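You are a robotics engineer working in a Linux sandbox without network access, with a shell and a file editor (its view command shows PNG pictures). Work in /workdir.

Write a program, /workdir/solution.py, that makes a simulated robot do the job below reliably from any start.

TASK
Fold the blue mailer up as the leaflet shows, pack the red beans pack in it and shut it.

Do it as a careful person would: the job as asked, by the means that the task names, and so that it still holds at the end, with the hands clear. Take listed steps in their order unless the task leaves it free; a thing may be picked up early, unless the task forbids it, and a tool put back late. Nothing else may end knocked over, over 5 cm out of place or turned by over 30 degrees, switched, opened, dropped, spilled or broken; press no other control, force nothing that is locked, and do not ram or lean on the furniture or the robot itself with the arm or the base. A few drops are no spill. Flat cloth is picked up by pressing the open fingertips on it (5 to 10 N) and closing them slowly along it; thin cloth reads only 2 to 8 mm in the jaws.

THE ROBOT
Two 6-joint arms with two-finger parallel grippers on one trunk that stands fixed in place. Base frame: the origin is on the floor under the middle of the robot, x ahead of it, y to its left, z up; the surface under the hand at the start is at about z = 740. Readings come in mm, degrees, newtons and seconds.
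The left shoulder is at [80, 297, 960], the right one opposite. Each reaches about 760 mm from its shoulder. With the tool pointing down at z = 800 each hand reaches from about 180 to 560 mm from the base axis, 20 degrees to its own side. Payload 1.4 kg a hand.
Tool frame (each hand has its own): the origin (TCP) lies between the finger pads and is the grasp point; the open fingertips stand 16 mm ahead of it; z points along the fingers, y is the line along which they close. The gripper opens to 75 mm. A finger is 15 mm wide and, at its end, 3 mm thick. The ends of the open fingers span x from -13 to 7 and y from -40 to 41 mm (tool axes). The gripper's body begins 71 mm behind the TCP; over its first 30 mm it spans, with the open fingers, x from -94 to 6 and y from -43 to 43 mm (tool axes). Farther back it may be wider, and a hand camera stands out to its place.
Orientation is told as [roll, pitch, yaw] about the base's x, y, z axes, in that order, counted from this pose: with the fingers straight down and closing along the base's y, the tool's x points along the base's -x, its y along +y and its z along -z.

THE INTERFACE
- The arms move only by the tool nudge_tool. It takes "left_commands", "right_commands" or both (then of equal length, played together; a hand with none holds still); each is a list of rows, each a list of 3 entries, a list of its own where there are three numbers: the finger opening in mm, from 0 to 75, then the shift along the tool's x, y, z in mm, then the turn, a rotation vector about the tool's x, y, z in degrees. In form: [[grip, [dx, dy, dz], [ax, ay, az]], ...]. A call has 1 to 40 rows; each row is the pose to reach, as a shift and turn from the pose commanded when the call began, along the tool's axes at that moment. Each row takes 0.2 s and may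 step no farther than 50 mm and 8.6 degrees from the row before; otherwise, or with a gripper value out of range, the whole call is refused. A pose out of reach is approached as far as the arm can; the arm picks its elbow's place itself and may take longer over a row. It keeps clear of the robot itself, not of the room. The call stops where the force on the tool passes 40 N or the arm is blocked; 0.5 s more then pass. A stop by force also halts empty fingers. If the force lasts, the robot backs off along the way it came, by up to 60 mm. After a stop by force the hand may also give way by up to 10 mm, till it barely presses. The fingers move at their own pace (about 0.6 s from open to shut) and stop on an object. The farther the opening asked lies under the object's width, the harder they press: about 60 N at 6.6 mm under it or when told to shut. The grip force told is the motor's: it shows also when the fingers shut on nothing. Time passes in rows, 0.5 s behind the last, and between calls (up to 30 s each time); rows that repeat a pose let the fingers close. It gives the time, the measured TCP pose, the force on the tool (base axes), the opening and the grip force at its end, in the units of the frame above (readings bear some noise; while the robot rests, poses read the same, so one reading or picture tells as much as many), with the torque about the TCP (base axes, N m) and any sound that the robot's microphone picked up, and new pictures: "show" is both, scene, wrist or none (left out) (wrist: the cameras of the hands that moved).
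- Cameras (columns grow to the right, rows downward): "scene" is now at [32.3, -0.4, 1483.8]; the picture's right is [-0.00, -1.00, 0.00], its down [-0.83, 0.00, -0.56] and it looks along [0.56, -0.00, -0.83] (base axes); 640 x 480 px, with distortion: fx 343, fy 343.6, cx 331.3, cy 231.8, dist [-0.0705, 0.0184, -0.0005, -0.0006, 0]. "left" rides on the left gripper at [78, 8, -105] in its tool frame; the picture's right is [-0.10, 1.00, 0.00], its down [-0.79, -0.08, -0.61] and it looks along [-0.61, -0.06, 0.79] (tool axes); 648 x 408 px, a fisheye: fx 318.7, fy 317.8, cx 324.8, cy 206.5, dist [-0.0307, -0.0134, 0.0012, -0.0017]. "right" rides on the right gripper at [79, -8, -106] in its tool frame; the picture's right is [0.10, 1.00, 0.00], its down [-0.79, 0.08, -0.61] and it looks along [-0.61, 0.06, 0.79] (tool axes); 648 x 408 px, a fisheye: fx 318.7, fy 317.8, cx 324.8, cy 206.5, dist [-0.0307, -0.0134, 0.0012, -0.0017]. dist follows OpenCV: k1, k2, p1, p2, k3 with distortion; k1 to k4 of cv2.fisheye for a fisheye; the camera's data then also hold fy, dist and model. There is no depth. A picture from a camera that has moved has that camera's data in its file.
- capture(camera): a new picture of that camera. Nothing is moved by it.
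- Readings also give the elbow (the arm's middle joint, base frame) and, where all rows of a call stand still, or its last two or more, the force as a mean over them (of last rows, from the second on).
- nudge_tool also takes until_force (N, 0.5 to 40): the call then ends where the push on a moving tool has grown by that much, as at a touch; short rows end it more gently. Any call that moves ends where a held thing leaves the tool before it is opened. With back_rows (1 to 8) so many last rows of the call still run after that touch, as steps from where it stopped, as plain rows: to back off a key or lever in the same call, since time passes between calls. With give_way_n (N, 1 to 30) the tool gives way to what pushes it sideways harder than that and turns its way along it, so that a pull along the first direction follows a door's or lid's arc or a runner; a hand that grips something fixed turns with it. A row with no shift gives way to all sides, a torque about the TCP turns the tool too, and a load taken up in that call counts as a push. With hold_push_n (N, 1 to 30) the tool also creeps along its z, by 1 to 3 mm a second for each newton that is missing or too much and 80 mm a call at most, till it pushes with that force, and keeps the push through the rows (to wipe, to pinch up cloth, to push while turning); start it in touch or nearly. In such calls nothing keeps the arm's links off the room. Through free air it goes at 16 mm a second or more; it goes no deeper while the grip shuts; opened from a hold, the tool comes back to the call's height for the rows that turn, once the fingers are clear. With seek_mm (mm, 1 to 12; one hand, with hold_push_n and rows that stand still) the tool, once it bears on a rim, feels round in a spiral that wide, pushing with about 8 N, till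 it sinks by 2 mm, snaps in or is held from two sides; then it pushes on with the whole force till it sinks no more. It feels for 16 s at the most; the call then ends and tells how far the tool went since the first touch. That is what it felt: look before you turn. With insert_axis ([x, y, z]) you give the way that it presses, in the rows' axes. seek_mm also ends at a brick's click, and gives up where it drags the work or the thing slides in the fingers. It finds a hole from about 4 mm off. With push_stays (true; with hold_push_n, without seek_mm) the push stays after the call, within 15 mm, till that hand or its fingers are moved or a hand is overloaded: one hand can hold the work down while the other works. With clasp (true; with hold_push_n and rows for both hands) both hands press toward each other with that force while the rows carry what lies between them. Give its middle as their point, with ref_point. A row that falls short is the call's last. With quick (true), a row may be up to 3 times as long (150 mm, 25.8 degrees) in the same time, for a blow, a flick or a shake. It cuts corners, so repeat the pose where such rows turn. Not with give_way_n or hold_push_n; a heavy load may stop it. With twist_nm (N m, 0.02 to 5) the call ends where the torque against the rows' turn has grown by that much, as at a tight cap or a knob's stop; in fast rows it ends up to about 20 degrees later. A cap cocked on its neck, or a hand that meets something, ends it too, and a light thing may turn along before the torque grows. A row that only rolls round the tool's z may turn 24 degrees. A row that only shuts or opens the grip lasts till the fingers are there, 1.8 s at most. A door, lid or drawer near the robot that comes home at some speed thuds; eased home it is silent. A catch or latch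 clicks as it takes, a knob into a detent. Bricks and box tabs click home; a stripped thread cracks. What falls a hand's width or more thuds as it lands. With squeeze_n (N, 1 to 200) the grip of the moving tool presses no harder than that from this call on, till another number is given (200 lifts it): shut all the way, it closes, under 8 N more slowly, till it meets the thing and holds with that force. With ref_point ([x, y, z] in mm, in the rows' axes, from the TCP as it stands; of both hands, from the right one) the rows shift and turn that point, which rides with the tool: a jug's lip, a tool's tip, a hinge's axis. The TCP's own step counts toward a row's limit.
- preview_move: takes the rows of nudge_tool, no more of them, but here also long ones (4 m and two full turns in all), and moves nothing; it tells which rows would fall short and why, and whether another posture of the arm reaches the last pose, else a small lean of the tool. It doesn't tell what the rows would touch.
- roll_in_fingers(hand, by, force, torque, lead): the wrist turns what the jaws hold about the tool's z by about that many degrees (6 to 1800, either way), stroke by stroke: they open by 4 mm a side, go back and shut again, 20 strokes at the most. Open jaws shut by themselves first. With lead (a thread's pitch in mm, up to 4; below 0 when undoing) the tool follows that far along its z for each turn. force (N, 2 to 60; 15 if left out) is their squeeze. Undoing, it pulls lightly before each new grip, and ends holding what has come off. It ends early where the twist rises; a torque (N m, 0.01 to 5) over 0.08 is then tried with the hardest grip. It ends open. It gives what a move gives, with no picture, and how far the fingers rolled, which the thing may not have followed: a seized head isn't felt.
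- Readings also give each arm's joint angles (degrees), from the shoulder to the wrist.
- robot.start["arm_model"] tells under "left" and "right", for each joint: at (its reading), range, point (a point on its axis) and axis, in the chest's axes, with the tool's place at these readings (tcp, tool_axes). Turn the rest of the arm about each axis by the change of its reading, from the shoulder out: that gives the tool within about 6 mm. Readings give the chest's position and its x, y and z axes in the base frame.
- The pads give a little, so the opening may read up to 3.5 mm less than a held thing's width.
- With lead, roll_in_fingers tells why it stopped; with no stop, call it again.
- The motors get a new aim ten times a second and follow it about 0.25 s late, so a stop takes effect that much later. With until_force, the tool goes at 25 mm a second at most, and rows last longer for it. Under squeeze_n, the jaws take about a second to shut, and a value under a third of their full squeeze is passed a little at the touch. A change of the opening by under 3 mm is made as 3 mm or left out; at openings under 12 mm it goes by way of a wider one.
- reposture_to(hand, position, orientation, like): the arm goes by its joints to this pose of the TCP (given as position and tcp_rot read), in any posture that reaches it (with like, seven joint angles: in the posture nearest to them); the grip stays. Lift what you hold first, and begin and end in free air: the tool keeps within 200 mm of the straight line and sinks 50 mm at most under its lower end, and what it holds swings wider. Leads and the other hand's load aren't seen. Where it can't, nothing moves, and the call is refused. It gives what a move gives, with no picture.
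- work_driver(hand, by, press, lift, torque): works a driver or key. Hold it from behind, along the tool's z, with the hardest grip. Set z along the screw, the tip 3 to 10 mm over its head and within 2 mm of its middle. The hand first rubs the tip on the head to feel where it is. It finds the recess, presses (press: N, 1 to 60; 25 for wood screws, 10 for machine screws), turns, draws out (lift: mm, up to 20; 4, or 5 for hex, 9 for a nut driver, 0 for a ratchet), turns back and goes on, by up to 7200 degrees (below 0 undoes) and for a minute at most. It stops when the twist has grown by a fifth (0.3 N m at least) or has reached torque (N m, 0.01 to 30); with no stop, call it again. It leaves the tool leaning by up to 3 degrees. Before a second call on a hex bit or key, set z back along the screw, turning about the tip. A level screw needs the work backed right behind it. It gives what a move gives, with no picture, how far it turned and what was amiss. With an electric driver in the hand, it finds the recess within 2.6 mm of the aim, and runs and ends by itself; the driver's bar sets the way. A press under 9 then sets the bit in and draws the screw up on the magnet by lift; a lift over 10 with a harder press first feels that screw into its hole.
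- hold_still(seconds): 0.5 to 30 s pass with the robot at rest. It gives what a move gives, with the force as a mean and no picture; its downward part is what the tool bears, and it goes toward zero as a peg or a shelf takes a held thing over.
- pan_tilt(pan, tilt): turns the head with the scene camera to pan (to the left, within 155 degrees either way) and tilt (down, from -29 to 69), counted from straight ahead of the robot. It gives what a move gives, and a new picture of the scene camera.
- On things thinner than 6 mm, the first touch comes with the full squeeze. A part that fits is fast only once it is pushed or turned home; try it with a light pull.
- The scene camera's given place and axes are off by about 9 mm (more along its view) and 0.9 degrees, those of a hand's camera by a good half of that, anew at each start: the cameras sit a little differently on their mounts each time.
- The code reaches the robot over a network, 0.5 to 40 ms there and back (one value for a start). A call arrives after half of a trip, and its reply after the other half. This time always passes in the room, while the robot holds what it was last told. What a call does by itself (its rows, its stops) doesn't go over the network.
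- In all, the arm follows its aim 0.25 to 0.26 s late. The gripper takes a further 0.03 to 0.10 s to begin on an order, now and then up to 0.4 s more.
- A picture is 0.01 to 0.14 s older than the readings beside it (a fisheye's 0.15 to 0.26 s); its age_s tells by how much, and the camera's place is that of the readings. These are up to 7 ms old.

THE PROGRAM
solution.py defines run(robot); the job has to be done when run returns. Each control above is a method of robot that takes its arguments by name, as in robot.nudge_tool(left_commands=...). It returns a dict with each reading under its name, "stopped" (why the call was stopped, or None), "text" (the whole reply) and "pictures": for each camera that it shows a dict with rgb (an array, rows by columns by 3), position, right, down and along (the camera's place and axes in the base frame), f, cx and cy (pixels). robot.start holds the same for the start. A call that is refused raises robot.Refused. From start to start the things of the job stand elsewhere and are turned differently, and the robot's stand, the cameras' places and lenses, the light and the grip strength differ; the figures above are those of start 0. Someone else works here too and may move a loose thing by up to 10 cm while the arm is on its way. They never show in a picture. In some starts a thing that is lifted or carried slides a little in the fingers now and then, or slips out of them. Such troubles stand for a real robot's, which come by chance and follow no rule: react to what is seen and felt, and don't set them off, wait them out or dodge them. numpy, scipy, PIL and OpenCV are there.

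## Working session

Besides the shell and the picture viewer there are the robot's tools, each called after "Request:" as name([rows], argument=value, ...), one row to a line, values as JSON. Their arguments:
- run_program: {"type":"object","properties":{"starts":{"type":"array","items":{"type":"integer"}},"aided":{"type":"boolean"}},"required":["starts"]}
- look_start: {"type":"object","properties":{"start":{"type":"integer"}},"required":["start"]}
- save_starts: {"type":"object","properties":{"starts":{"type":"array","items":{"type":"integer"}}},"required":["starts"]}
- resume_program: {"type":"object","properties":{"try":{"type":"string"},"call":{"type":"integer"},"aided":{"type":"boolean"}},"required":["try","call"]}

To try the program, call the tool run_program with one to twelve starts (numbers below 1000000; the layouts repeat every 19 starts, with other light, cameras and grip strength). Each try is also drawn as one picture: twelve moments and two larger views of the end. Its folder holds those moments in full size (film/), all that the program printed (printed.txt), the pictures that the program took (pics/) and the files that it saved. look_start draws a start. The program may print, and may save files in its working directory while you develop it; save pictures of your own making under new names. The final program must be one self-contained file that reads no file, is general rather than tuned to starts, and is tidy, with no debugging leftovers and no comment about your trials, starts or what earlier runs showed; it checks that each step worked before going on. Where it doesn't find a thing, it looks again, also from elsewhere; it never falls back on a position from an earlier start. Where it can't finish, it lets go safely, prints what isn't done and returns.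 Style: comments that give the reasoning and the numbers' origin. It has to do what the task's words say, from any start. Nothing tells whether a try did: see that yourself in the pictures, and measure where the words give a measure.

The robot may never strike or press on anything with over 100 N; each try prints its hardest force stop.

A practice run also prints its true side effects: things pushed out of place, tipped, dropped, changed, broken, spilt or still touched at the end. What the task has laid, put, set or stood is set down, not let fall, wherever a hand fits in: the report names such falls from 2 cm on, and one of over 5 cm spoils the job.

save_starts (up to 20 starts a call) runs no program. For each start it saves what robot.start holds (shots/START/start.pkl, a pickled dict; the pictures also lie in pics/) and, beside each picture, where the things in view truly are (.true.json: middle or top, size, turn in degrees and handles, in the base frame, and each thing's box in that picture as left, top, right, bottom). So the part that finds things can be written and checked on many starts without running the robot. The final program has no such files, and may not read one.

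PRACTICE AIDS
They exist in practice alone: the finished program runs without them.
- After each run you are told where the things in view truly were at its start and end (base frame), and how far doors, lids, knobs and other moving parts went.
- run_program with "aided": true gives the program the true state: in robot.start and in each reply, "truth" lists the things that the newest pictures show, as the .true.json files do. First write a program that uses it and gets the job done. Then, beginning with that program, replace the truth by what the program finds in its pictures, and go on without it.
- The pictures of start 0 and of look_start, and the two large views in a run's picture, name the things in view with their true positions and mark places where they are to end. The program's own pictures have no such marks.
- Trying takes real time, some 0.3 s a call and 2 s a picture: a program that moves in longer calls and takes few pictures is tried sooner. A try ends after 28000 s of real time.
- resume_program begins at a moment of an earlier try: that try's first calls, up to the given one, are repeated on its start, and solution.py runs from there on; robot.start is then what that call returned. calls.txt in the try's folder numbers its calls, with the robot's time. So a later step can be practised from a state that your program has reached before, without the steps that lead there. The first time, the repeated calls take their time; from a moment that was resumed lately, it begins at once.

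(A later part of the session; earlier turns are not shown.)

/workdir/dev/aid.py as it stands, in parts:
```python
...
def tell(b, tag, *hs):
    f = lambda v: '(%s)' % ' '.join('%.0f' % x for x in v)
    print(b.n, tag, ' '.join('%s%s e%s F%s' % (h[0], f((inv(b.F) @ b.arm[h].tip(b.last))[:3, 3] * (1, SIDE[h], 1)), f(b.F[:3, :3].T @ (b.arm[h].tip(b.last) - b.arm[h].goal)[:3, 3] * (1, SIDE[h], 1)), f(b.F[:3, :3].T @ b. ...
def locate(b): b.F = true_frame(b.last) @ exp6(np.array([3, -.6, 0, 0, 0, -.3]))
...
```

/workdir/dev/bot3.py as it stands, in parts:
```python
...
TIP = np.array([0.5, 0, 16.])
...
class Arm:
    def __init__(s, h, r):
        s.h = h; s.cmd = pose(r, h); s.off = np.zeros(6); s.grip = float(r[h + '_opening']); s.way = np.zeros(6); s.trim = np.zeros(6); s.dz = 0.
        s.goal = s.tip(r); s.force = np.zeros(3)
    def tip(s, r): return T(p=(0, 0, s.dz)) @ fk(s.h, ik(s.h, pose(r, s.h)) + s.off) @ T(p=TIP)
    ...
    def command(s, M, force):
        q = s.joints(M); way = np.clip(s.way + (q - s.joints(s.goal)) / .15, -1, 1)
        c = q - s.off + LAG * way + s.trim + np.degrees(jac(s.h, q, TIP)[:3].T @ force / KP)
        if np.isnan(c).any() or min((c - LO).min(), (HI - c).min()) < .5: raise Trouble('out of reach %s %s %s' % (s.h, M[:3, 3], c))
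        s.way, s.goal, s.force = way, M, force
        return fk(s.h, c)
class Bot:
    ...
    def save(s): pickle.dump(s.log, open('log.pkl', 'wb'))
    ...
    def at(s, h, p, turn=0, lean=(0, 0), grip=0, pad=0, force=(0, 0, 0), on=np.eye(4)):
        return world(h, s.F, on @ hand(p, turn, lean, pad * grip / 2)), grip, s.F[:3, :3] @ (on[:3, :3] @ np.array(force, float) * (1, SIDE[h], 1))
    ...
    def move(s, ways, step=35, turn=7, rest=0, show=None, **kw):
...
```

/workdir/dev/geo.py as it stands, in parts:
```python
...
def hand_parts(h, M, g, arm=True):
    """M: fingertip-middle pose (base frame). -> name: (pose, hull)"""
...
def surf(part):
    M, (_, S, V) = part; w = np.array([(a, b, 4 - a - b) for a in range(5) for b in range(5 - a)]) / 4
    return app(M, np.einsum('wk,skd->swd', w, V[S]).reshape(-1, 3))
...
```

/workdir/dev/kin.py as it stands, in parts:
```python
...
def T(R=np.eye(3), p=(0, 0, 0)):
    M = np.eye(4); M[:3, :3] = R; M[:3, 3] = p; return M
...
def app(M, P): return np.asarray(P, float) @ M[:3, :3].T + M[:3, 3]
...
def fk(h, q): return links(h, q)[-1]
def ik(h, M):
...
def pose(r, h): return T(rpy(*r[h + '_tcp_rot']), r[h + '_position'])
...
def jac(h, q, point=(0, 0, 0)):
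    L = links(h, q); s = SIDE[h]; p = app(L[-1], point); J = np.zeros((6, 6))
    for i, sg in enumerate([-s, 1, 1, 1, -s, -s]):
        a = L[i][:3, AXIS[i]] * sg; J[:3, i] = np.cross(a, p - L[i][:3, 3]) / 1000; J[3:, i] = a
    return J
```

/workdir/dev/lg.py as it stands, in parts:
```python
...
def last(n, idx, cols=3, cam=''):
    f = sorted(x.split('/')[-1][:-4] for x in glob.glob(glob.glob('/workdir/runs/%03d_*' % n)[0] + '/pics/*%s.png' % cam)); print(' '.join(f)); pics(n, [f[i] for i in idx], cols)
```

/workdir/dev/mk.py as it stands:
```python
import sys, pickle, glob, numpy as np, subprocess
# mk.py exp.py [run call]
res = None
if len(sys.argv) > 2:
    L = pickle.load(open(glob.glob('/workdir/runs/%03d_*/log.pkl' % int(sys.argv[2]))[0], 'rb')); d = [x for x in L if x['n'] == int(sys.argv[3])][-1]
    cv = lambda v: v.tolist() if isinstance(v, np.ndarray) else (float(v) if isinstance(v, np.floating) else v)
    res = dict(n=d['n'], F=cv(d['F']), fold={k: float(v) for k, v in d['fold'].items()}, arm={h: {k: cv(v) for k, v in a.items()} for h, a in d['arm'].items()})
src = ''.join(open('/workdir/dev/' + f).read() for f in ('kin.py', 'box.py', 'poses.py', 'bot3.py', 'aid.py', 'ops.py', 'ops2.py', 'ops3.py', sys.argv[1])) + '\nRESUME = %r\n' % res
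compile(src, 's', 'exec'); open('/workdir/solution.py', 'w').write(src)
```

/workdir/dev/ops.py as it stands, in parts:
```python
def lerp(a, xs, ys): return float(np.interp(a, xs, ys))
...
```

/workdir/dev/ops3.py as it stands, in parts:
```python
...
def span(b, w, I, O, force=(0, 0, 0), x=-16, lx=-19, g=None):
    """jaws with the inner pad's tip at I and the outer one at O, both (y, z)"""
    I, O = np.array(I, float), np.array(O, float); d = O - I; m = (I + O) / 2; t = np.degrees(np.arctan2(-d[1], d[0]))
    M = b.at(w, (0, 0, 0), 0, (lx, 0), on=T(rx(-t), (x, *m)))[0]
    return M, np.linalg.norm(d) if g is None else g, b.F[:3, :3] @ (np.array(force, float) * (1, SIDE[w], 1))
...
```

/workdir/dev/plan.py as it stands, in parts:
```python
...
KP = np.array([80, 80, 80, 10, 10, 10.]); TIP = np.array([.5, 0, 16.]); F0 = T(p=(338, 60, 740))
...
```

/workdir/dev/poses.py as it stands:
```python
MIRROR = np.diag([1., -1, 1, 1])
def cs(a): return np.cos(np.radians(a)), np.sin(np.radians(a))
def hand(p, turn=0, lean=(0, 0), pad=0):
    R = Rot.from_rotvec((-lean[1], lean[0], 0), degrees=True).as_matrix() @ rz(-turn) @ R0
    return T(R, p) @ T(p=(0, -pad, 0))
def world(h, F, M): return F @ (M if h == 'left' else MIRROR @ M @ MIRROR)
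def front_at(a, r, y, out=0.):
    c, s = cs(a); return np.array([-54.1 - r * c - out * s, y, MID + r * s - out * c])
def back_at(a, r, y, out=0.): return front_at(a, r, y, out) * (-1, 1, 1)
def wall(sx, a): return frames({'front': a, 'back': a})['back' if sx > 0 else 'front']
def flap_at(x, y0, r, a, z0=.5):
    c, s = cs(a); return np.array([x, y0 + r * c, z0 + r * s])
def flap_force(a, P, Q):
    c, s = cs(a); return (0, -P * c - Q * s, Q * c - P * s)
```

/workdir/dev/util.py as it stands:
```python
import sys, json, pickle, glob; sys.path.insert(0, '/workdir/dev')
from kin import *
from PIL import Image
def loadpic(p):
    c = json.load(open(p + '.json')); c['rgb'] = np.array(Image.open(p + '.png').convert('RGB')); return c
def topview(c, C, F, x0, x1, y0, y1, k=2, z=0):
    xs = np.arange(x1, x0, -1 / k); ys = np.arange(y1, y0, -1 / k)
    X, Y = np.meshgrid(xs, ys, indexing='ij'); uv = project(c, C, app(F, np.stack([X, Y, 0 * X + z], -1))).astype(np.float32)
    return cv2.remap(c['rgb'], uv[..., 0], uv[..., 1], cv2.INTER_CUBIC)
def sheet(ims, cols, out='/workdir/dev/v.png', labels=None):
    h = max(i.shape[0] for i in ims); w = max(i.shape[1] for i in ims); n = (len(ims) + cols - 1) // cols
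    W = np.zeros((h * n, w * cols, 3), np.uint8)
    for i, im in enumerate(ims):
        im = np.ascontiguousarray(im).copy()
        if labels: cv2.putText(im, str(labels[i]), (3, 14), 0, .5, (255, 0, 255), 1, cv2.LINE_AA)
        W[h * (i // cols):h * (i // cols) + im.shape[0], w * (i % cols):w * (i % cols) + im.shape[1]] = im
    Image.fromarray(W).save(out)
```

View /workdir/start0/pics/000_scene.png

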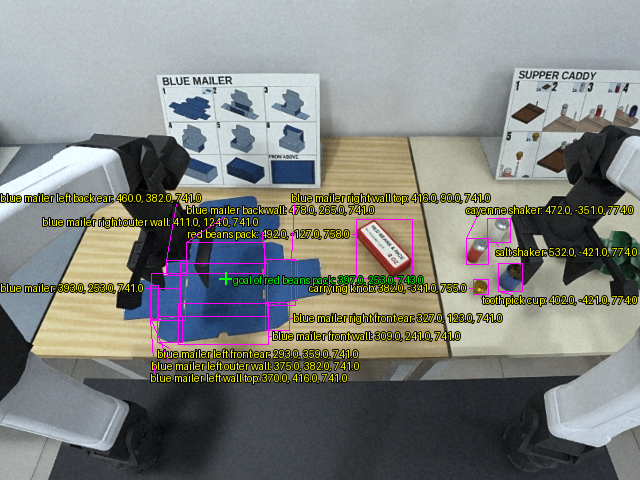

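```bash
cd /workdir/dev && cat > e22.py <<'EOF'
def work(b):
    w, h = 'left', 'right'; locate(b); b.fold = dict(front=84, back=79, innerL=111, topL=37, outerL=89, bearL=90, fearL=90); b.tag = 'up'
    for a in b.arm.values() if 'DRY' not in globals() else (): a.cmd = pose(b.last, a.h); a.goal = a.tip(b.last); a.force = np.zeros(3)
    R = lambda z, f=0, g=0, o=0: b.at(w, (-14, 95, z), 90, (-8, 8), g, 0, (0, o, -f))
    b.move({w: [span(b, w, (66, 40), (106, 30), g=44), span(b, w, (62, 85), (106, 85), g=44), R(100)]}); b.tag = 'press'
    b.move({w: [R(82), R(71, 1)]}, show='wrist'); tell(b, 'touch', w)
    for f in (10, 18, 26, 33):
        b.move({w: [R(lerp(f, (0, 20), (71, 66)), f, o=1 + f * .06)]}, rest=2, show='wrist'); tell(b, 'press %d' % f, w)
    b.move({w: [R(66, 15, o=1), R(68, 0), R(85)]}, show='both'); tell(b, 'free', w)
EOF
python3 mk.py e22.py 49 97 && python3 dry.py
```

```text
real 0
sim time 14
up l n19 J37: tip/innerL -2@0, fing/innerL 4@0
press l n23 J49: tip/innerL -3@10, tip/topL -3@10, tip/outerL -1@10
```

Request:
resume_program(try="049_start18", call=97, aided=true)

```text
start 18: the program ran to its end; ended at 235 s after 7 calls; force stops 0; side effects: kit box right dust is still touched; picture: runs/050_start18/film.png
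truly, at the start (base frame, mm): blue mailer middle [321.0, 96.0, 741.0], turned -74.0 degrees; red beans pack middle [412.0, -306.0, 758.0], turned -111.0 degrees; blue mailer inside top [325.0, 97.0, 743.0], turned -74.0 degrees; carrying knob middle [332.0, -491.0, 755.0], turned -90.0 degrees; blue mailer left outer wall middle [287.0, 221.0, 741.0], turned to -0.0 degrees (shut 90.0, open 0.0); toothpick cup middle [352.0, -571.0, 774.0], turned -90.0 degrees; blue mailer front wall middle [239.0, 73.0, 741.0], turned to 0.0 degrees (shut 90.0, open 0.0); blue mailer left front ear middle [209.0, 188.0, 741.0], turned to -0.0 degrees (shut 90.0, open 0.0); blue mailer back wall middle [404.0, 119.0, 741.0], turned to -0.0 degrees (shut 90.0, open 0.0); blue mailer left back ear middle [371.0, 233.0, 741.0], turned to 0.0 degrees (shut 90.0, open 0.0); blue mailer left wall top middle [277.0, 255.0, 741.0], turned to 0.0 degrees (shut 90.0, open 0.0); cayenne shaker middle [422.0, -501.0, 774.0], turned -90.0 degrees; blue mailer left inner wall middle [268.0, 288.0, 741.0], turned to 0.0 degrees (shut 90.0, open 0.0); blue mailer right outer wall middle [356.0, -29.0, 741.0], turned to -0.0 degrees (shut 90.0, open 0.0); blue mailer lid middle [485.0, 141.0, 741.0], turned to -0.0 degrees (shut 90.0, open 0.0); blue mailer left lid wing middle [455.0, 247.0, 741.0], turned to 0.0 degrees (shut 90.0, open 0.0)
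truly, at the end (base frame, mm): blue mailer middle [345.0, 40.0, 782.0], turned -83.0 degrees; red beans pack middle [412.0, -306.0, 758.0], turned -111.0 degrees; blue mailer inside top [349.0, 41.0, 783.0], turned -83.0 degrees; blue mailer right back ear middle [415.0, -48.0, 858.0], turned to 1.0 degrees (shut 90.0, open 0.0); blue mailer left inner wall middle [329.0, 164.0, 794.0], turned to 85.8 degrees (shut 90.0, open 0.0); blue mailer left lid wing middle [399.0, 196.0, 840.0], turned to 1.2 degrees (shut 90.0, open 0.0); blue mailer left wall top middle [326.0, 187.0, 772.0], turned to 29.7 degrees (shut 90.0, open 0.0); blue mailer left back ear middle [368.0, 148.0, 772.0], turned to 79.9 degrees (shut 90.0, open 0.0); blue mailer right lid wing middle [424.0, -4.0, 932.0], turned to 1.6 degrees (shut 90.0, open 0.0); blue mailer back wall middle [402.0, 60.0, 810.0], turned to 79.9 degrees (shut 90.0, open 0.0); blue mailer left front ear middle [299.0, 136.0, 772.0], turned to 86.6 degrees (shut 90.0, open 0.0); blue mailer left outer wall middle [330.0, 157.0, 755.0], turned to 50.7 degrees (shut 90.0, open 0.0); blue mailer right outer wall middle [359.0, -77.0, 836.0], turned to -0.3 degrees (shut 90.0, open 0.0); blue mailer lid middle [412.0, 96.0, 886.0], turned to 0.8 degrees (shut 90.0, open 0.0); blue mailer right wall top middle [363.0, -109.0, 850.0], turned to 0.1 degrees (shut 90.0, open 0.0); blue mailer right front ear middle [300.0, -62.0, 858.0], turned to -1.3 degrees (shut 90.0, open 0.0)
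truly, parts that move: blue mailer left outer wall turns from 90 (shut) to 0 (open) degrees: -0 at the start, -0 to 90.5 on the way, 50.7 at the end; blue mailer front wall turns from 90 (shut) to 0 (open) degrees: 0 at the start, 0 to 84.3 on the way, 84.2 at the end; blue mailer left front ear turns from 90 (shut) to 0 (open) degrees: -0 at the start, -0 to 90 on the way, 86.6 at the end; blue mailer back wall turns from 90 (shut) to 0 (open) degrees: -0 at the start, -0 to 79.9 on the way, 79.9 at the end; blue mailer left back ear turns from 90 (shut) to 0 (open) degrees: 0 at the start, 0 to 90 on the way, 79.9 at the end; blue mailer left wall top turns from 90 (shut) to 0 (open) degrees: 0 at the start, 0 to 57 on the way, 29.7 at the end; blue mailer left inner wall turns from 90 (shut) to 0 (open) degrees: 0 at the start, 0 to 125.5 on the way, 85.8 at the end; blue mailer right outer wall turns from 90 (shut) to 0 (open) degrees: -0 at the start, -0.3 to 0.6 on the way, -0.3 at the end
99 touch l(-21 97 65) e(-7 2 -6) F(0 -0 2) | M(344 60 741)-4 t0 bw=79 fw=84 lbe=86 lfe=87 liw=86 llw=1 low=51 lwt=29 l=1 rlw=1 tf=-1 
100 press 10 l(-23 106 61) e(-9 11 -7) F(1 0 10) | M(344 60 747)-4 t3 bw=80 lbe=77 liw=88 low=47 
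101 press 18 l(-68 120 31) e(-54 25 -35) F(0 0 0) | M(343 50 777)7 t22 liw=91 low=35 lwt=30 rfe=-1 
102 press 26 l(-91 125 23) e(-77 30 -43) F(-1 0 0) | M(340 49 776)9 t21 liw=88 low=39 
103 press 33 l(-111 131 17) e(-97 36 -49) F(0 0 1) | 
104 free l(-18 95 82) e(-4 -0 -3) F(-1 1 -2) | M(345 40 782)7 t24 lbe=80 liw=86 low=51 rbe=1 
real 34
```

```bash
cd /workdir/dev && python3 -c "
from lg import *
import shutil
last(50,[0,1,2],3)
a=np.array(Image.open('v.png'))
last(49,[-3,-2,-1],3)
b=np.array(Image.open('v.png'))
w=max(a.shape[1],b.shape[1])
p=lambda x:np.pad(x,((0,0),(0,w-x.shape[1]),(0,0)))
Image.fromarray(np.vstack([p(b),p(a)])).save('v.png')
"; cat /workdir/runs/050_start18/calls.txt | tail -8 | cut -c1-200; cat /workdir/runs/049_start18/printed.txt
```

```text
137_left 137_scene 139_left 140_left 141_left 142_left 143_left 144_left 144_scene
125_scene 130_right 131_left 133_left 135_left 135_scene
97 220.8 s nudge_tool
98 225.2 s nudge_tool
99 226.1 s nudge_tool
100 227.6 s nudge_tool
101 229.2 s nudge_tool
102 230.7 s nudge_tool
103 232.0 s nudge_tool
104 234.5 s nudge_tool
89 hold stopped in row 1 (left hand): the held thing left the tool; 
90 hold stopped in row 1 (left hand): the held thing left the tool; 
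93 pushed r(58 74 98) e(-3 4 -3) F(4 1 -1) l(-15 88 31) e(1 -1 2) F(-1 1 3) | M(348 68 743)-5 t1 bw=77 fw=84 lbe=90 lfe=90 liw=124 llw=1 low=90 lwt=31 l=3 rlw=1 tf=-1 
grip 9.9 40.3
94 squeezed l(-16 93 30) e(-0 0 6) F(-1 2 9) | M(350 67 742)-3 t0 lwt=53 l=5 
grip 8.4
95 down l(-21 98 25) e(-5 3 3) F(0 -1 28) | M(352 68 742)-2 t0 bw=78 liw=122 lwt=57 
97 opened l(-14 94 29) e(2 -0 5) F(0 -1 2) | M(349 75 741)-5 t0 liw=111 low=89 lwt=37 l=2 
real 58
```

View /workdir/dev/v.png

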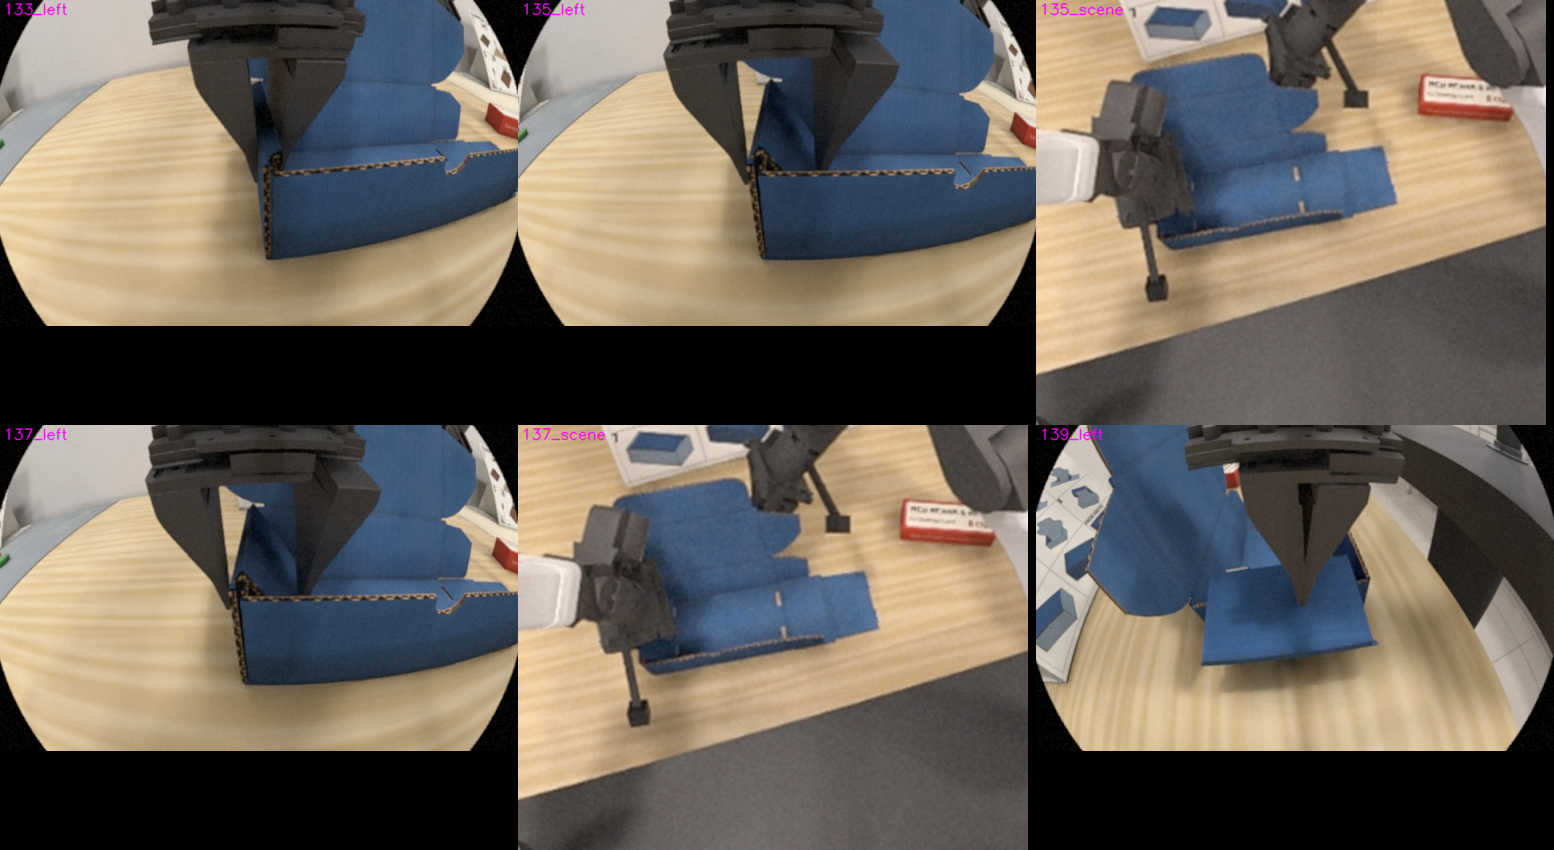

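```bash
cd /workdir/dev
cat > e22.py <<'EOF'
def work(b):
    w, h = 'left', 'right'; locate(b); b.fold = dict(front=84, back=79, innerL=100, topL=80, outerL=90, bearL=90, fearL=90); b.tag = 'up'
    for a in b.arm.values() if 'DRY' not in globals() else (): a.cmd = pose(b.last, a.h); a.goal = a.tip(b.last); a.force = np.zeros(3)
    R = lambda x, z, lx, g=13, f=0: b.at(w, (x, 94.8, z), 0, (lx, 0), g, 0, (0, 0, -f))
    b.move({w: [R(-14, 30, -19)]}, rest=2, squeeze_n=10, show='wrist'); tell(b, 'light', w); b.tag = 'lean'
    b.move({w: [R(-5, 33, -30), R(12, 32, -40), R(28, 28, -46)]}, rest=1, show='both'); tell(b, 'leaned', w); b.tag = 'press'
    for z, f in ((18, 1), (13, 6), (10, 14), (9, 22), (9, 30)):
        b.move({w: [R(28, z, -46, 13, f)]}, rest=2, show='wrist'); tell(b, 'press %d' % f, w); print(b.last[w + '_opening'], b.last[w + '_finger_force'])
    b.move({w: [R(28, 9, -46, 9, 30)]}, rest=4, show='both'); tell(b, 'close', w); print(b.last[w + '_opening'], b.last[w + '_finger_force'])
    b.move({w: [R(28, 12, -46, 20, 0), R(28, 30, -46, 30)]}, show='both'); tell(b, 'free', w)
EOF
python3 mk.py e22.py 49 97 && python3 dry.py
```

```text
75.0 0.1
75.0 0.1
75.0 0.1
75.0 0.1
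75.0 0.1
75.0 0.1
real 0
sim time 13
up l n1 J44: fing/topL 2@0, fing/outerL 2@0, tip/outerL 2@0, tip/topL 2@0, fing/innerL 2@0, tip/innerL 2@0
lean l n5 J26: fing/topL 2@0, tip/topL 2@1, base/outerL 2@4, base/topL 2@4, fing/outerL 2@4, tip/outerL 2@4, fing/innerL 2@2
press l n19 J26: cam/beam -29@8, stalk/beam -15@8, plate/topL -6@6, plate/innerL -5@6, plate/outerL -4@6, plate/fearL -2@6, base/outerL -0@9
```

```bash
cd /workdir/dev && sed -i 's/jac(s.h, q, TIP)\[:3\].T @ force/jac(s.h, q, s.point)[:3].T @ force/; s/s.trim = np.zeros(6); s.dz = 0./s.trim = np.zeros(6); s.dz = 0.; s.point = TIP/' bot3.py && sed -i "s/; b.tag = 'press'/; b.tag = 'press'; b.arm[w].point = np.array([6, 0, -71.])/" e22.py && python3 mk.py e22.py 49 97 && python3 dry.py | tail -3
```

```text
up l n1 J44: fing/topL 2@0, fing/outerL 2@0, tip/outerL 2@0, tip/topL 2@0, fing/innerL 2@0, tip/innerL 2@0
lean l n5 J26: fing/topL 2@0, tip/topL 2@1, base/outerL 2@4, base/topL 2@4, fing/outerL 2@4, tip/outerL 2@4, fing/innerL 2@2
press l n19 J26: cam/beam -8@8, plate/topL -6@6, plate/innerL -5@6, plate/outerL -4@6, plate/fearL -2@6, base/outerL -0@9, base/topL -0@9
```

```bash
cd /workdir/dev && cat > t.py <<'EOF'
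from plan import *
for h,F in (('left',T(p=(349,75,740))),('left',T(p=(370,60,740))),('right',T(p=(370,60,740)))):
  for lx,x in ((-46,28),(-42,35),(-38,40)):
    for f in (0,15,30):
        M=world(h,F,hand((x,94.8,9),0,(lx,0))); q=ik(h,M@T(p=-TIP)); c=q+np.degrees(jac(h,q,(6,0,-71))[:3].T@np.array([0,0,-f])/KP); C=fk(h,c)@T(p=TIP)
        P=hand_parts(h,C,12); S=np.vstack([surf(p) for p in P.values()]); beam=np.max([S[:,0]-150,787-S[:,2],S[:,2]-850],0).min()
        print(h,F[0,3],lx,f,'q',c.round(),'tip',C[:3,3].round(),'cam',app(C@T(p=-TIP),(85,0,-122)).round(),'beam %.0f'%beam)
EOF
python3 t.py
```

```text
left 349.0 -46 0 q [ 31.  23. 152. -37. 112.  23.] tip [377. 170. 749.] cam [219. 170. 784.] beam 41
left 349.0 -46 15 q [ 31.  26. 154. -30. 111.  23.] tip [332. 193. 715.] cam [182. 191. 777.] beam 5
left 349.0 -46 30 q [ 31.  29. 156. -24. 110.  23.] tip [282. 219. 691.] cam [146. 211. 778.] beam -12
left 349.0 -42 0 q [ 29.  23. 147. -28. 109.  22.] tip [384. 170. 749.] cam [229. 170. 795.] beam 51
left 349.0 -42 15 q [ 29.  26. 149. -22. 108.  22.] tip [339. 192. 716.] cam [193. 188. 788.] beam 16
left 349.0 -42 30 q [ 29.  29. 151. -17. 107.  22.] tip [290. 216. 693.] cam [159. 207. 787.] beam -16
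left 349.0 -38 0 q [ 27.  23. 143. -20. 106.  22.] tip [389. 170. 749.] cam [237. 170. 806.] beam 60
left 349.0 -38 15 q [ 27.  26. 145. -15. 106.  22.] tip [345. 190. 718.] cam [204. 186. 798.] beam 28
left 349.0 -38 30 q [ 27.  29. 147. -10. 105.  22.] tip [298. 213. 695.] cam [171. 203. 796.] beam -4
left 370.0 -46 0 q [ 31.  26. 146. -33. 112.  23.] tip [398. 155. 749.] cam [240. 155. 784.] beam 62
left 370.0 -46 15 q [ 31.  29. 148. -27. 111.  23.] tip [351. 180. 712.] cam [202. 177. 775.] beam 24
left 370.0 -46 30 q [ 31.  32. 150. -20. 110.  23.] tip [299. 207. 685.] cam [164. 198. 773.] beam -2
left 370.0 -42 0 q [ 30.  26. 141. -25. 109.  23.] tip [405. 155. 749.] cam [250. 155. 795.] beam 72
left 370.0 -42 15 q [ 30.  29. 143. -19. 108.  23.] tip [358. 178. 713.] cam [213. 175. 785.] beam 36
left 370.0 -42 30 q [ 30.  32. 145. -13. 107.  23.] tip [307. 204. 687.] cam [177. 194. 783.] beam 1
left 370.0 -38 0 q [ 28.  26. 136. -17. 107.  23.] tip [410. 155. 749.] cam [258. 155. 806.] beam 81
left 370.0 -38 15 q [ 28.  29. 138. -12. 106.  23.] tip [364. 177. 714.] cam [224. 172. 795.] beam 48
left 370.0 -38 30 q [ 28.  33. 140.  -7. 106.  23.] tip [315. 201. 689.] cam [190. 190. 791.] beam 15
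right 370.0 -46 0 q [ 48.  35. 124. -14. 122.  38.] tip [398. -35. 749.] cam [240. -35. 784.] beam 62
right 370.0 -46 15 q [ 48.  39. 127.  -8. 121.  38.] tip [358. -72. 705.] cam [207. -68. 764.] beam 29
right 370.0 -46 30 q [ 48.  43. 129.  -3. 119.  38.] tip [ 314. -113.  672.] cam [ 174. -101.  753.] beam 15
right 370.0 -42 0 q [ 46.  35. 120.  -8. 119.  38.] tip [405. -35. 749.] cam [250. -35. 795.] beam 72
right 370.0 -42 15 q [ 46.  39. 122.  -3. 117.  38.] tip [365. -70. 705.] cam [218. -65. 774.] beam 41
right 370.0 -42 30 q [ 46.  43. 125.   2. 116.  38.] tip [ 321. -110.  673.] cam [186. -95. 762.] beam 12
right 370.0 -38 0 q [ 44.  36. 116.  -1. 115.  37.] tip [410. -35. 749.] cam [258. -35. 806.] beam 81
right 370.0 -38 15 q [ 44.  40. 118.   3. 114.  37.] tip [370. -69. 706.] cam [229. -62. 784.] beam 52
right 370.0 -38 30 q [ 44.  44. 120.   7. 113.  37.] tip [ 327. -106.  674.] cam [198. -90. 770.] beam 22
```

```bash
cd /workdir/dev && cat > e22.py <<'EOF'
def work(b):
    w, h = 'left', 'right'; locate(b); b.fold = dict(front=84, back=79, innerL=100, topL=80, outerL=90, bearL=90, fearL=90); b.tag = 'up'
    for a in b.arm.values() if 'DRY' not in globals() else (): a.cmd = pose(b.last, a.h); a.goal = a.tip(b.last); a.force = np.zeros(3)
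    R = lambda x, z, lx, g=13, f=0: b.at(w, (x, 94.8, z), 0, (lx, 0), g, 0, (.25 * f, 0, -f))
    b.move({w: [R(-14, 30, -19)]}, rest=2, squeeze_n=10, show='wrist'); tell(b, 'light', w); b.tag = 'lean'
    b.move({w: [R(-5, 33, -30), R(12, 32, -40), R(32, 28, -44)]}, rest=1, show='both'); tell(b, 'leaned', w); b.tag = 'press'; b.arm[w].point = np.array([6, 0, -71.])
    for z, f in ((18, 1), (13, 6), (10, 14), (9, 22), (9, 28)):
        b.move({w: [R(32, z, -44, 13, f)]}, rest=2, show='wrist'); tell(b, 'press %d' % f, w); print(b.last[w + '_opening'], b.last[w + '_finger_force'])
    b.move({w: [R(32, 9, -44, 9, 28)]}, rest=4, show='both'); tell(b, 'close', w); print(b.last[w + '_opening'], b.last[w + '_finger_force'])
    b.move({w: [R(32, 12, -44, 20, 0), R(28, 30, -44, 30)]}, show='both'); tell(b, 'free', w)
EOF
python3 mk.py e22.py 49 97 && python3 dry.py | tail -1
```

```text
press l n21 J28: plate/innerL -4@8, plate/topL -4@8, plate/outerL -3@8, base/outerL -0@11, base/topL -0@11, fing/outerL -0@11, fing/topL -0@11
```

Request:
resume_program(try="049_start18", call=97, aided=true)

```text
start 18: the program ran to its end; ended at 236 s after 10 calls; force stops 0; side effects: kit box lid is still touched; kit box left side is still touched; kit box left inner is still touched; picture: runs/051_start18/film.png
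truly, at the start (base frame, mm): blue mailer middle [321.0, 96.0, 741.0], turned -74.0 degrees; red beans pack middle [412.0, -306.0, 758.0], turned -111.0 degrees; blue mailer inside top [325.0, 97.0, 743.0], turned -74.0 degrees; carrying knob middle [332.0, -491.0, 755.0], turned -90.0 degrees; blue mailer left outer wall middle [287.0, 221.0, 741.0], turned to -0.0 degrees (shut 90.0, open 0.0); toothpick cup middle [352.0, -571.0, 774.0], turned -90.0 degrees; blue mailer front wall middle [239.0, 73.0, 741.0], turned to 0.0 degrees (shut 90.0, open 0.0); blue mailer left front ear middle [209.0, 188.0, 741.0], turned to -0.0 degrees (shut 90.0, open 0.0); blue mailer back wall middle [404.0, 119.0, 741.0], turned to -0.0 degrees (shut 90.0, open 0.0); blue mailer left back ear middle [371.0, 233.0, 741.0], turned to 0.0 degrees (shut 90.0, open 0.0); blue mailer left wall top middle [277.0, 255.0, 741.0], turned to 0.0 degrees (shut 90.0, open 0.0); cayenne shaker middle [422.0, -501.0, 774.0], turned -90.0 degrees; blue mailer left inner wall middle [268.0, 288.0, 741.0], turned to 0.0 degrees (shut 90.0, open 0.0); blue mailer right outer wall middle [356.0, -29.0, 741.0], turned to -0.0 degrees (shut 90.0, open 0.0); blue mailer lid middle [485.0, 141.0, 741.0], turned to -0.0 degrees (shut 90.0, open 0.0); blue mailer left lid wing middle [455.0, 247.0, 741.0], turned to 0.0 degrees (shut 90.0, open 0.0)
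truly, at the end (base frame, mm): blue mailer middle [364.0, 83.0, 749.0], turned -101.0 degrees; red beans pack middle [412.0, -306.0, 758.0], turned -111.0 degrees; blue mailer inside top [368.0, 83.0, 751.0], turned -101.0 degrees; blue mailer left outer wall middle [383.0, 178.0, 786.0], turned to 89.4 degrees (shut 90.0, open 0.0); blue mailer left inner wall middle [381.0, 163.0, 792.0], turned to 117.4 degrees (shut 90.0, open 0.0); blue mailer left front ear middle [351.0, 181.0, 787.0], turned to 89.4 degrees (shut 90.0, open 0.0); blue mailer right lid wing middle [412.0, -44.0, 856.0], turned to 1.3 degrees (shut 90.0, open 0.0); blue mailer left wall top middle [384.0, 175.0, 819.0], turned to 42.2 degrees (shut 90.0, open 0.0); blue mailer left back ear middle [416.0, 168.0, 785.0], turned to 89.4 degrees (shut 90.0, open 0.0); blue mailer lid middle [434.0, 64.0, 861.0], turned to 1.3 degrees (shut 90.0, open 0.0); blue mailer right back ear middle [399.0, -46.0, 771.0], turned to -0.9 degrees (shut 90.0, open 0.0); blue mailer front wall middle [309.0, 92.0, 783.0], turned to 85.6 degrees (shut 90.0, open 0.0); blue mailer back wall middle [422.0, 71.0, 778.0], turned to 82.6 degrees (shut 90.0, open 0.0); blue mailer tuck flap middle [445.0, 58.0, 940.0], turned to -1.2 degrees (shut 90.0, open 0.0); blue mailer left lid wing middle [454.0, 173.0, 866.0], turned to 1.2 degrees (shut 90.0, open 0.0); blue mailer right outer wall middle [339.0, -44.0, 744.0], turned to 1.8 degrees (shut 90.0, open 0.0)
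truly, parts that move: blue mailer left outer wall turns from 90 (shut) to 0 (open) degrees: -0 at the start, -0 to 90.4 on the way, 89.4 at the end; blue mailer front wall turns from 90 (shut) to 0 (open) degrees: 0 at the start, 0 to 85.6 on the way, 85.6 at the end; blue mailer left front ear turns from 90 (shut) to 0 (open) degrees: -0 at the start, -0 to 90 on the way, 89.4 at the end; blue mailer back wall turns from 90 (shut) to 0 (open) degrees: -0 at the start, -0 to 82.6 on the way, 82.6 at the end; blue mailer left back ear turns from 90 (shut) to 0 (open) degrees: 0 at the start, 0 to 90 on the way, 89.4 at the end; blue mailer left wall top turns from 90 (shut) to 0 (open) degrees: 0 at the start, 0 to 59.5 on the way, 42.2 at the end; blue mailer left inner wall turns from 90 (shut) to 0 (open) degrees: 0 at the start, 0 to 122.5 on the way, 117.4 at the end; blue mailer right outer wall turns from 90 (shut) to 0 (open) degrees: -0 at the start, -0 to 1.8 on the way, 1.8 at the end
98 light l(-16 96 28) e(-2 1 -2) F(-1 0 1) | M(348 80 742)-5 t0 bw=79 fw=84 lbe=90 lfe=90 liw=119 llw=1 low=90 lwt=38 l=1 rlw=1 tf=-1 
99 leaned l(23 95 26) e(-9 0 -2) F(-4 0 6) | M(367 69 742)-13 t0 liw=122 lwt=52 l=6 
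100 press 1 l(29 94 20) e(-3 -1 2) F(-3 1 10) | M(368 69 741)-14 t0 lwt=55 
14.1 6.4
101 press stopped in row 4 (left hand): the held thing left the tool; 
102 press 6 l(31 94 12) e(-1 -1 -1) F(-5 2 8) | M(368 68 741)-12 t0 liw=121 lwt=58 l=4 
12.3 5.0
103 press 14 l(30 95 10) e(-2 0 -0) F(-8 1 18) | M(368 68 742)-12 t0 bw=80 lwt=59 
12.2 4.3
104 press 22 l(29 95 9) e(-3 0 0) F(-7 2 27) | liw=120 
12.2 3.9
105 press 28 l(27 96 6) e(-5 1 -3) F(-7 1 29) | 
12.0 3.7
106 close l(27 97 6) e(-5 2 -3) F(-7 -0 30) | M(370 69 742)-12 t0 l=5 
10.4 9.1
107 free l(24 97 26) e(-4 3 -4) F(2 -1 -3) | M(364 83 749)-11 t4 bw=83 fw=86 liw=117 lwt=42 l=1 row=2 
real 53
```

```bash
cd /workdir/dev && python3 -c "
from lg import *
last(51,[0,1,2,-6,-4,-3],3)
"
```

```text
138_left 138_scene 139_left 140_left 140_scene 141_left 142_left 143_left 143_right 144_left 145_left 146_left 147_left 147_scene 148_left 148_scene
```

View /workdir/dev/v.png

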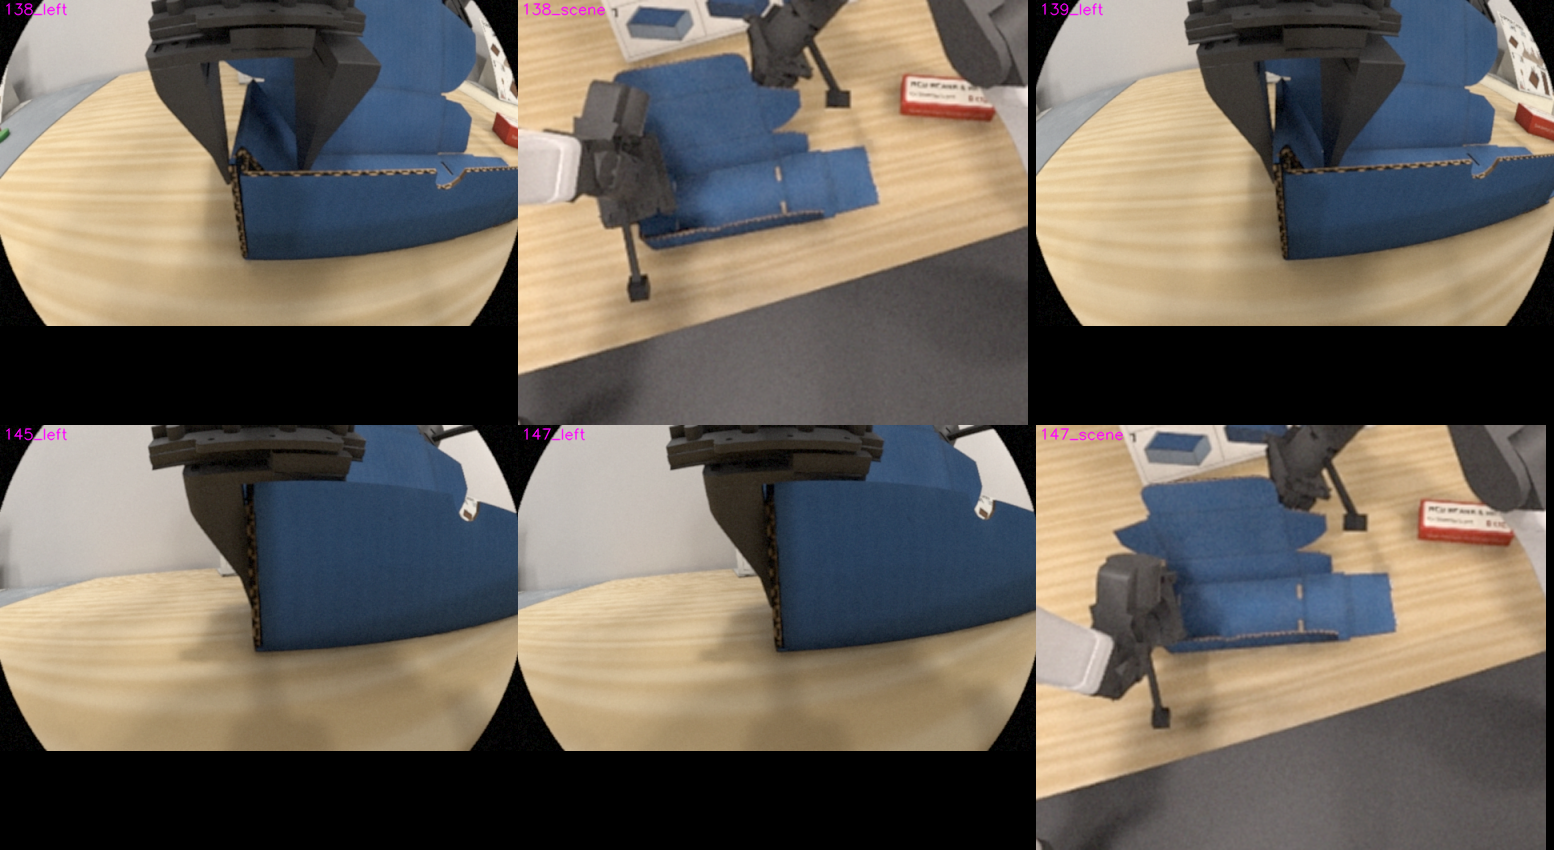

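```bash
cd /workdir/dev && cat > e22.py <<'EOF'
def work(b):
    w, h = 'left', 'right'; locate(b); b.fold = dict(front=84, back=79, innerL=100, topL=80, outerL=90, bearL=90, fearL=90); b.tag = 'up'
    for a in b.arm.values() if 'DRY' not in globals() else (): a.cmd = pose(b.last, a.h); a.goal = a.tip(b.last); a.force = np.zeros(3)
    R = lambda x, z, lx, g=12, f=0, y=94.8: b.at(w, (x, y, z), 0, (lx, 0), g, 0, (.2 * f, 0, -f))
    b.tag = 'lean'
    b.move({w: [R(-14, 32, -19, 36, y=87), R(-5, 33, -30, 36, y=87), R(8, 32, -39, 36, y=87), R(22, 28, -42, 36, y=87)]}, rest=1, show='both'); tell(b, 'leaned', w); locate(b)
    b.move({w: [R(22, 24, -42, 36, y=86), R(22, 22, -42, 24, y=90), R(22, 20, -42, 12)]}, rest=3, squeeze_n=10, show='wrist'); tell(b, 'light', w); print(b.last[w + '_opening'], b.last[w + '_finger_force'])
    b.tag = 'press'; b.arm[w].point = np.array([6, 0, -64.])
    for z, f in ((14, 6), (11, 14), (10, 22), (10, 28)):
        b.move({w: [R(22, z, -42, 12, f)]}, rest=2, show='wrist'); tell(b, 'press %d' % f, w); print(b.last[w + '_opening'], b.last[w + '_finger_force'])
    b.move({w: [R(22, 10, -42, 8, 28)]}, rest=4, show='both'); tell(b, 'close', w); print(b.last[w + '_opening'], b.last[w + '_finger_force'])
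    b.move({w: [R(22, 14, -42, 25, 0), R(22, 30, -42, 36)]}, show='both'); tell(b, 'free', w)
EOF
python3 mk.py e22.py 49 97 && python3 dry.py | tail -2
```

```text
lean l n9 J28: base/outerL 1@8, base/topL 1@8, fing/outerL 1@8, fing/topL 1@8, tip/outerL 1@8, base/innerL 1@8, fing/innerL 1@8
press l n20 J28: plate/innerL -2@7, plate/topL -2@7, base/outerL -1@10, base/topL -1@10, fing/outerL -1@10, fing/topL -1@10, tip/outerL -1@10
```

Request:
resume_program(try="049_start18", call=97, aided=true)

```text
start 18: the program ran to its end; ended at 235 s after 9 calls; force stops 0; side effects: kit box left side is still touched; kit box left inner is still touched; picture: runs/052_start18/film.png
truly, at the start (base frame, mm): blue mailer middle [321.0, 96.0, 741.0], turned -74.0 degrees; red beans pack middle [412.0, -306.0, 758.0], turned -111.0 degrees; blue mailer inside top [325.0, 97.0, 743.0], turned -74.0 degrees; carrying knob middle [332.0, -491.0, 755.0], turned -90.0 degrees; blue mailer left outer wall middle [287.0, 221.0, 741.0], turned to -0.0 degrees (shut 90.0, open 0.0); toothpick cup middle [352.0, -571.0, 774.0], turned -90.0 degrees; blue mailer front wall middle [239.0, 73.0, 741.0], turned to 0.0 degrees (shut 90.0, open 0.0); blue mailer left front ear middle [209.0, 188.0, 741.0], turned to -0.0 degrees (shut 90.0, open 0.0); blue mailer back wall middle [404.0, 119.0, 741.0], turned to -0.0 degrees (shut 90.0, open 0.0); blue mailer left back ear middle [371.0, 233.0, 741.0], turned to 0.0 degrees (shut 90.0, open 0.0); blue mailer left wall top middle [277.0, 255.0, 741.0], turned to 0.0 degrees (shut 90.0, open 0.0); cayenne shaker middle [422.0, -501.0, 774.0], turned -90.0 degrees; blue mailer left inner wall middle [268.0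, 288.0, 741.0], turned to 0.0 degrees (shut 90.0, open 0.0); blue mailer right outer wall middle [356.0, -29.0, 741.0], turned to -0.0 degrees (shut 90.0, open 0.0); blue mailer lid middle [485.0, 141.0, 741.0], turned to -0.0 degrees (shut 90.0, open 0.0); blue mailer left lid wing middle [455.0, 247.0, 741.0], turned to 0.0 degrees (shut 90.0, open 0.0)
truly, at the end (base frame, mm): blue mailer middle [360.0, 87.0, 749.0], turned -103.0 degrees; red beans pack middle [412.0, -306.0, 758.0], turned -111.0 degrees; blue mailer inside top [364.0, 86.0, 750.0], turned -103.0 degrees; blue mailer left inner wall middle [379.0, 163.0, 792.0], turned to 102.8 degrees (shut 90.0, open 0.0); blue mailer left outer wall middle [383.0, 182.0, 784.0], turned to 88.4 degrees (shut 90.0, open 0.0); blue mailer right lid wing middle [406.0, -41.0, 856.0], turned to 1.3 degrees (shut 90.0, open 0.0); blue mailer left back ear middle [416.0, 170.0, 784.0], turned to 89.1 degrees (shut 90.0, open 0.0); blue mailer left front ear middle [350.0, 185.0, 786.0], turned to 89.2 degrees (shut 90.0, open 0.0); blue mailer left wall top middle [384.0, 179.0, 818.0], turned to 50.0 degrees (shut 90.0, open 0.0); blue mailer lid middle [431.0, 66.0, 860.0], turned to 0.9 degrees (shut 90.0, open 0.0); blue mailer right back ear middle [391.0, -43.0, 771.0], turned to -0.9 degrees (shut 90.0, open 0.0); blue mailer back wall middle [418.0, 72.0, 777.0], turned to 81.9 degrees (shut 90.0, open 0.0); blue mailer front wall middle [305.0, 98.0, 782.0], turned to 84.3 degrees (shut 90.0, open 0.0); blue mailer left lid wing middle [456.0, 173.0, 865.0], turned to 1.2 degrees (shut 90.0, open 0.0); blue mailer tuck flap middle [444.0, 60.0, 939.0], turned to -1.2 degrees (shut 90.0, open 0.0); blue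 mailer right outer wall middle [331.0, -40.0, 744.0], turned to 1.5 degrees (shut 90.0, open 0.0)
truly, parts that move: blue mailer left outer wall turns from 90 (shut) to 0 (open) degrees: -0 at the start, -0 to 90.4 on the way, 88.4 at the end; blue mailer front wall turns from 90 (shut) to 0 (open) degrees: 0 at the start, 0 to 84.3 on the way, 84.3 at the end; blue mailer left front ear turns from 90 (shut) to 0 (open) degrees: -0 at the start, -0 to 90 on the way, 89.2 at the end; blue mailer back wall turns from 90 (shut) to 0 (open) degrees: -0 at the start, -0 to 81.9 on the way, 81.9 at the end; blue mailer left back ear turns from 90 (shut) to 0 (open) degrees: 0 at the start, 0 to 89.9 on the way, 89.1 at the end; blue mailer left wall top turns from 90 (shut) to 0 (open) degrees: 0 at the start, 0 to 69.1 on the way, 50 at the end; blue mailer left inner wall turns from 90 (shut) to 0 (open) degrees: 0 at the start, 0 to 124.5 on the way, 102.8 at the end; blue mailer right outer wall turns from 90 (shut) to 0 (open) degrees: -0 at the start, -0 to 1.5 on the way, 1.5 at the end
98 leaned l(16 92 23) e(-6 5 -5) F(-1 -0 3) | M(355 78 742)-10 t0 bw=80 fw=84 lbe=89 lfe=89 liw=115 llw=1 low=89 lwt=37 l=1 rlw=1 tf=-1 
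99 light l(16 97 15) e(-6 2 -5) F(-0 -1 2) | M(358 79 742)-12 t0 liw=124 low=90 lwt=46 
17.3 5.0
100 press 6 l(16 98 13) e(-6 3 -1) F(-4 0 14) | M(358 78 741)-12 t0 liw=121 lwt=56 
12.3 3.2
101 press stopped in row 3 (left hand): the held thing left the tool; 
102 press 14 l(17 98 12) e(-5 4 1) F(-9 1 26) | M(359 78 742)-13 t0 liw=117 lwt=60 
11.8 0.8
103 press 22 l(14 99 8) e(-8 5 -2) F(-9 -2 30) | bw=81 liw=114 lwt=64 
11.8 1.0
104 press 28 l(14 100 7) e(-8 5 -3) F(-10 -0 34) | liw=111 lwt=67 
11.8 0.0
105 close l(14 100 7) e(-8 5 -3) F(-9 0 33) | lwt=69 
9.5 13.0
106 free l(19 95 27) e(-3 0 -3) F(-1 1 -3) | M(360 87 749)-13 t3 bw=82 liw=103 low=88 lwt=50 row=2 
real 42
```

```bash
cd /workdir/dev && cat > e23.py <<'EOF'
def work(b):
    w, h = 'left', 'right'; locate(b); b.fold = dict(front=84, back=79, innerL=100, topL=80, outerL=90, bearL=90, fearL=90); b.tag = 'push'
    R = lambda x, z, lx, g=12, f=0, y=94.8: b.at(w, (x, y, z), 0, (lx, 0), g, 0, (.1 * f, 0, -f))
    P = lambda a, k: b.at(h, back_at(a, 100, 70, 7), 0, (5, 45), force=(-k, 0, 0))
    b.move({w: [R(18, 16, -42, 12, 6)]}, squeeze_n=10)
    b.move({h: [P(70, 0), P(78, .3), P(84, .8), P(91, 1.3)]}, rest=2, show='wrist'); tell(b, 'pushed', h, w)
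    b.tag = 'press'; b.arm[w].point = np.array([6, 0, -64.])
    for z, f in ((11, 12), (10, 18), (10, 24), (10, 29)):
        b.move({w: [R(18, z, -42, 12, f)]}, rest=2, show='wrist'); tell(b, 'press %d' % f, w); print(b.last[w + '_opening'], b.last[w + '_finger_force'])
    b.move({w: [R(18, 10, -42, 8, 29)]}, rest=4, show='both'); tell(b, 'close', w); print(b.last[w + '_opening'], b.last[w + '_finger_force'])
    b.move({w: [R(18, 14, -42, 25, 0), R(18, 30, -42, 36)]}, show='both'); tell(b, 'free', w)
EOF
python3 mk.py e23.py 52 100 && python3 dry.py | tail -3
```

```text
push l n1 J28: base/outerL 1@0, base/topL 1@0, fing/outerL 1@0, fing/topL 1@0, tip/outerL 1@0, base/innerL 1@0, fing/innerL 1@0
push r n5 J46: base/wingR -12@4, fing/wingR -8@3, fing/lid -6@4, tip/lid -4@3, tip/wingR -4@3, plate/wingR -2@3, base/lid 4@0
press l n18 J28: cam/beam -6@7, plate/innerL -2@3, plate/topL -2@3, plate/outerL -1@3, base/outerL -1@8, base/topL -1@8, fing/outerL -1@8
```

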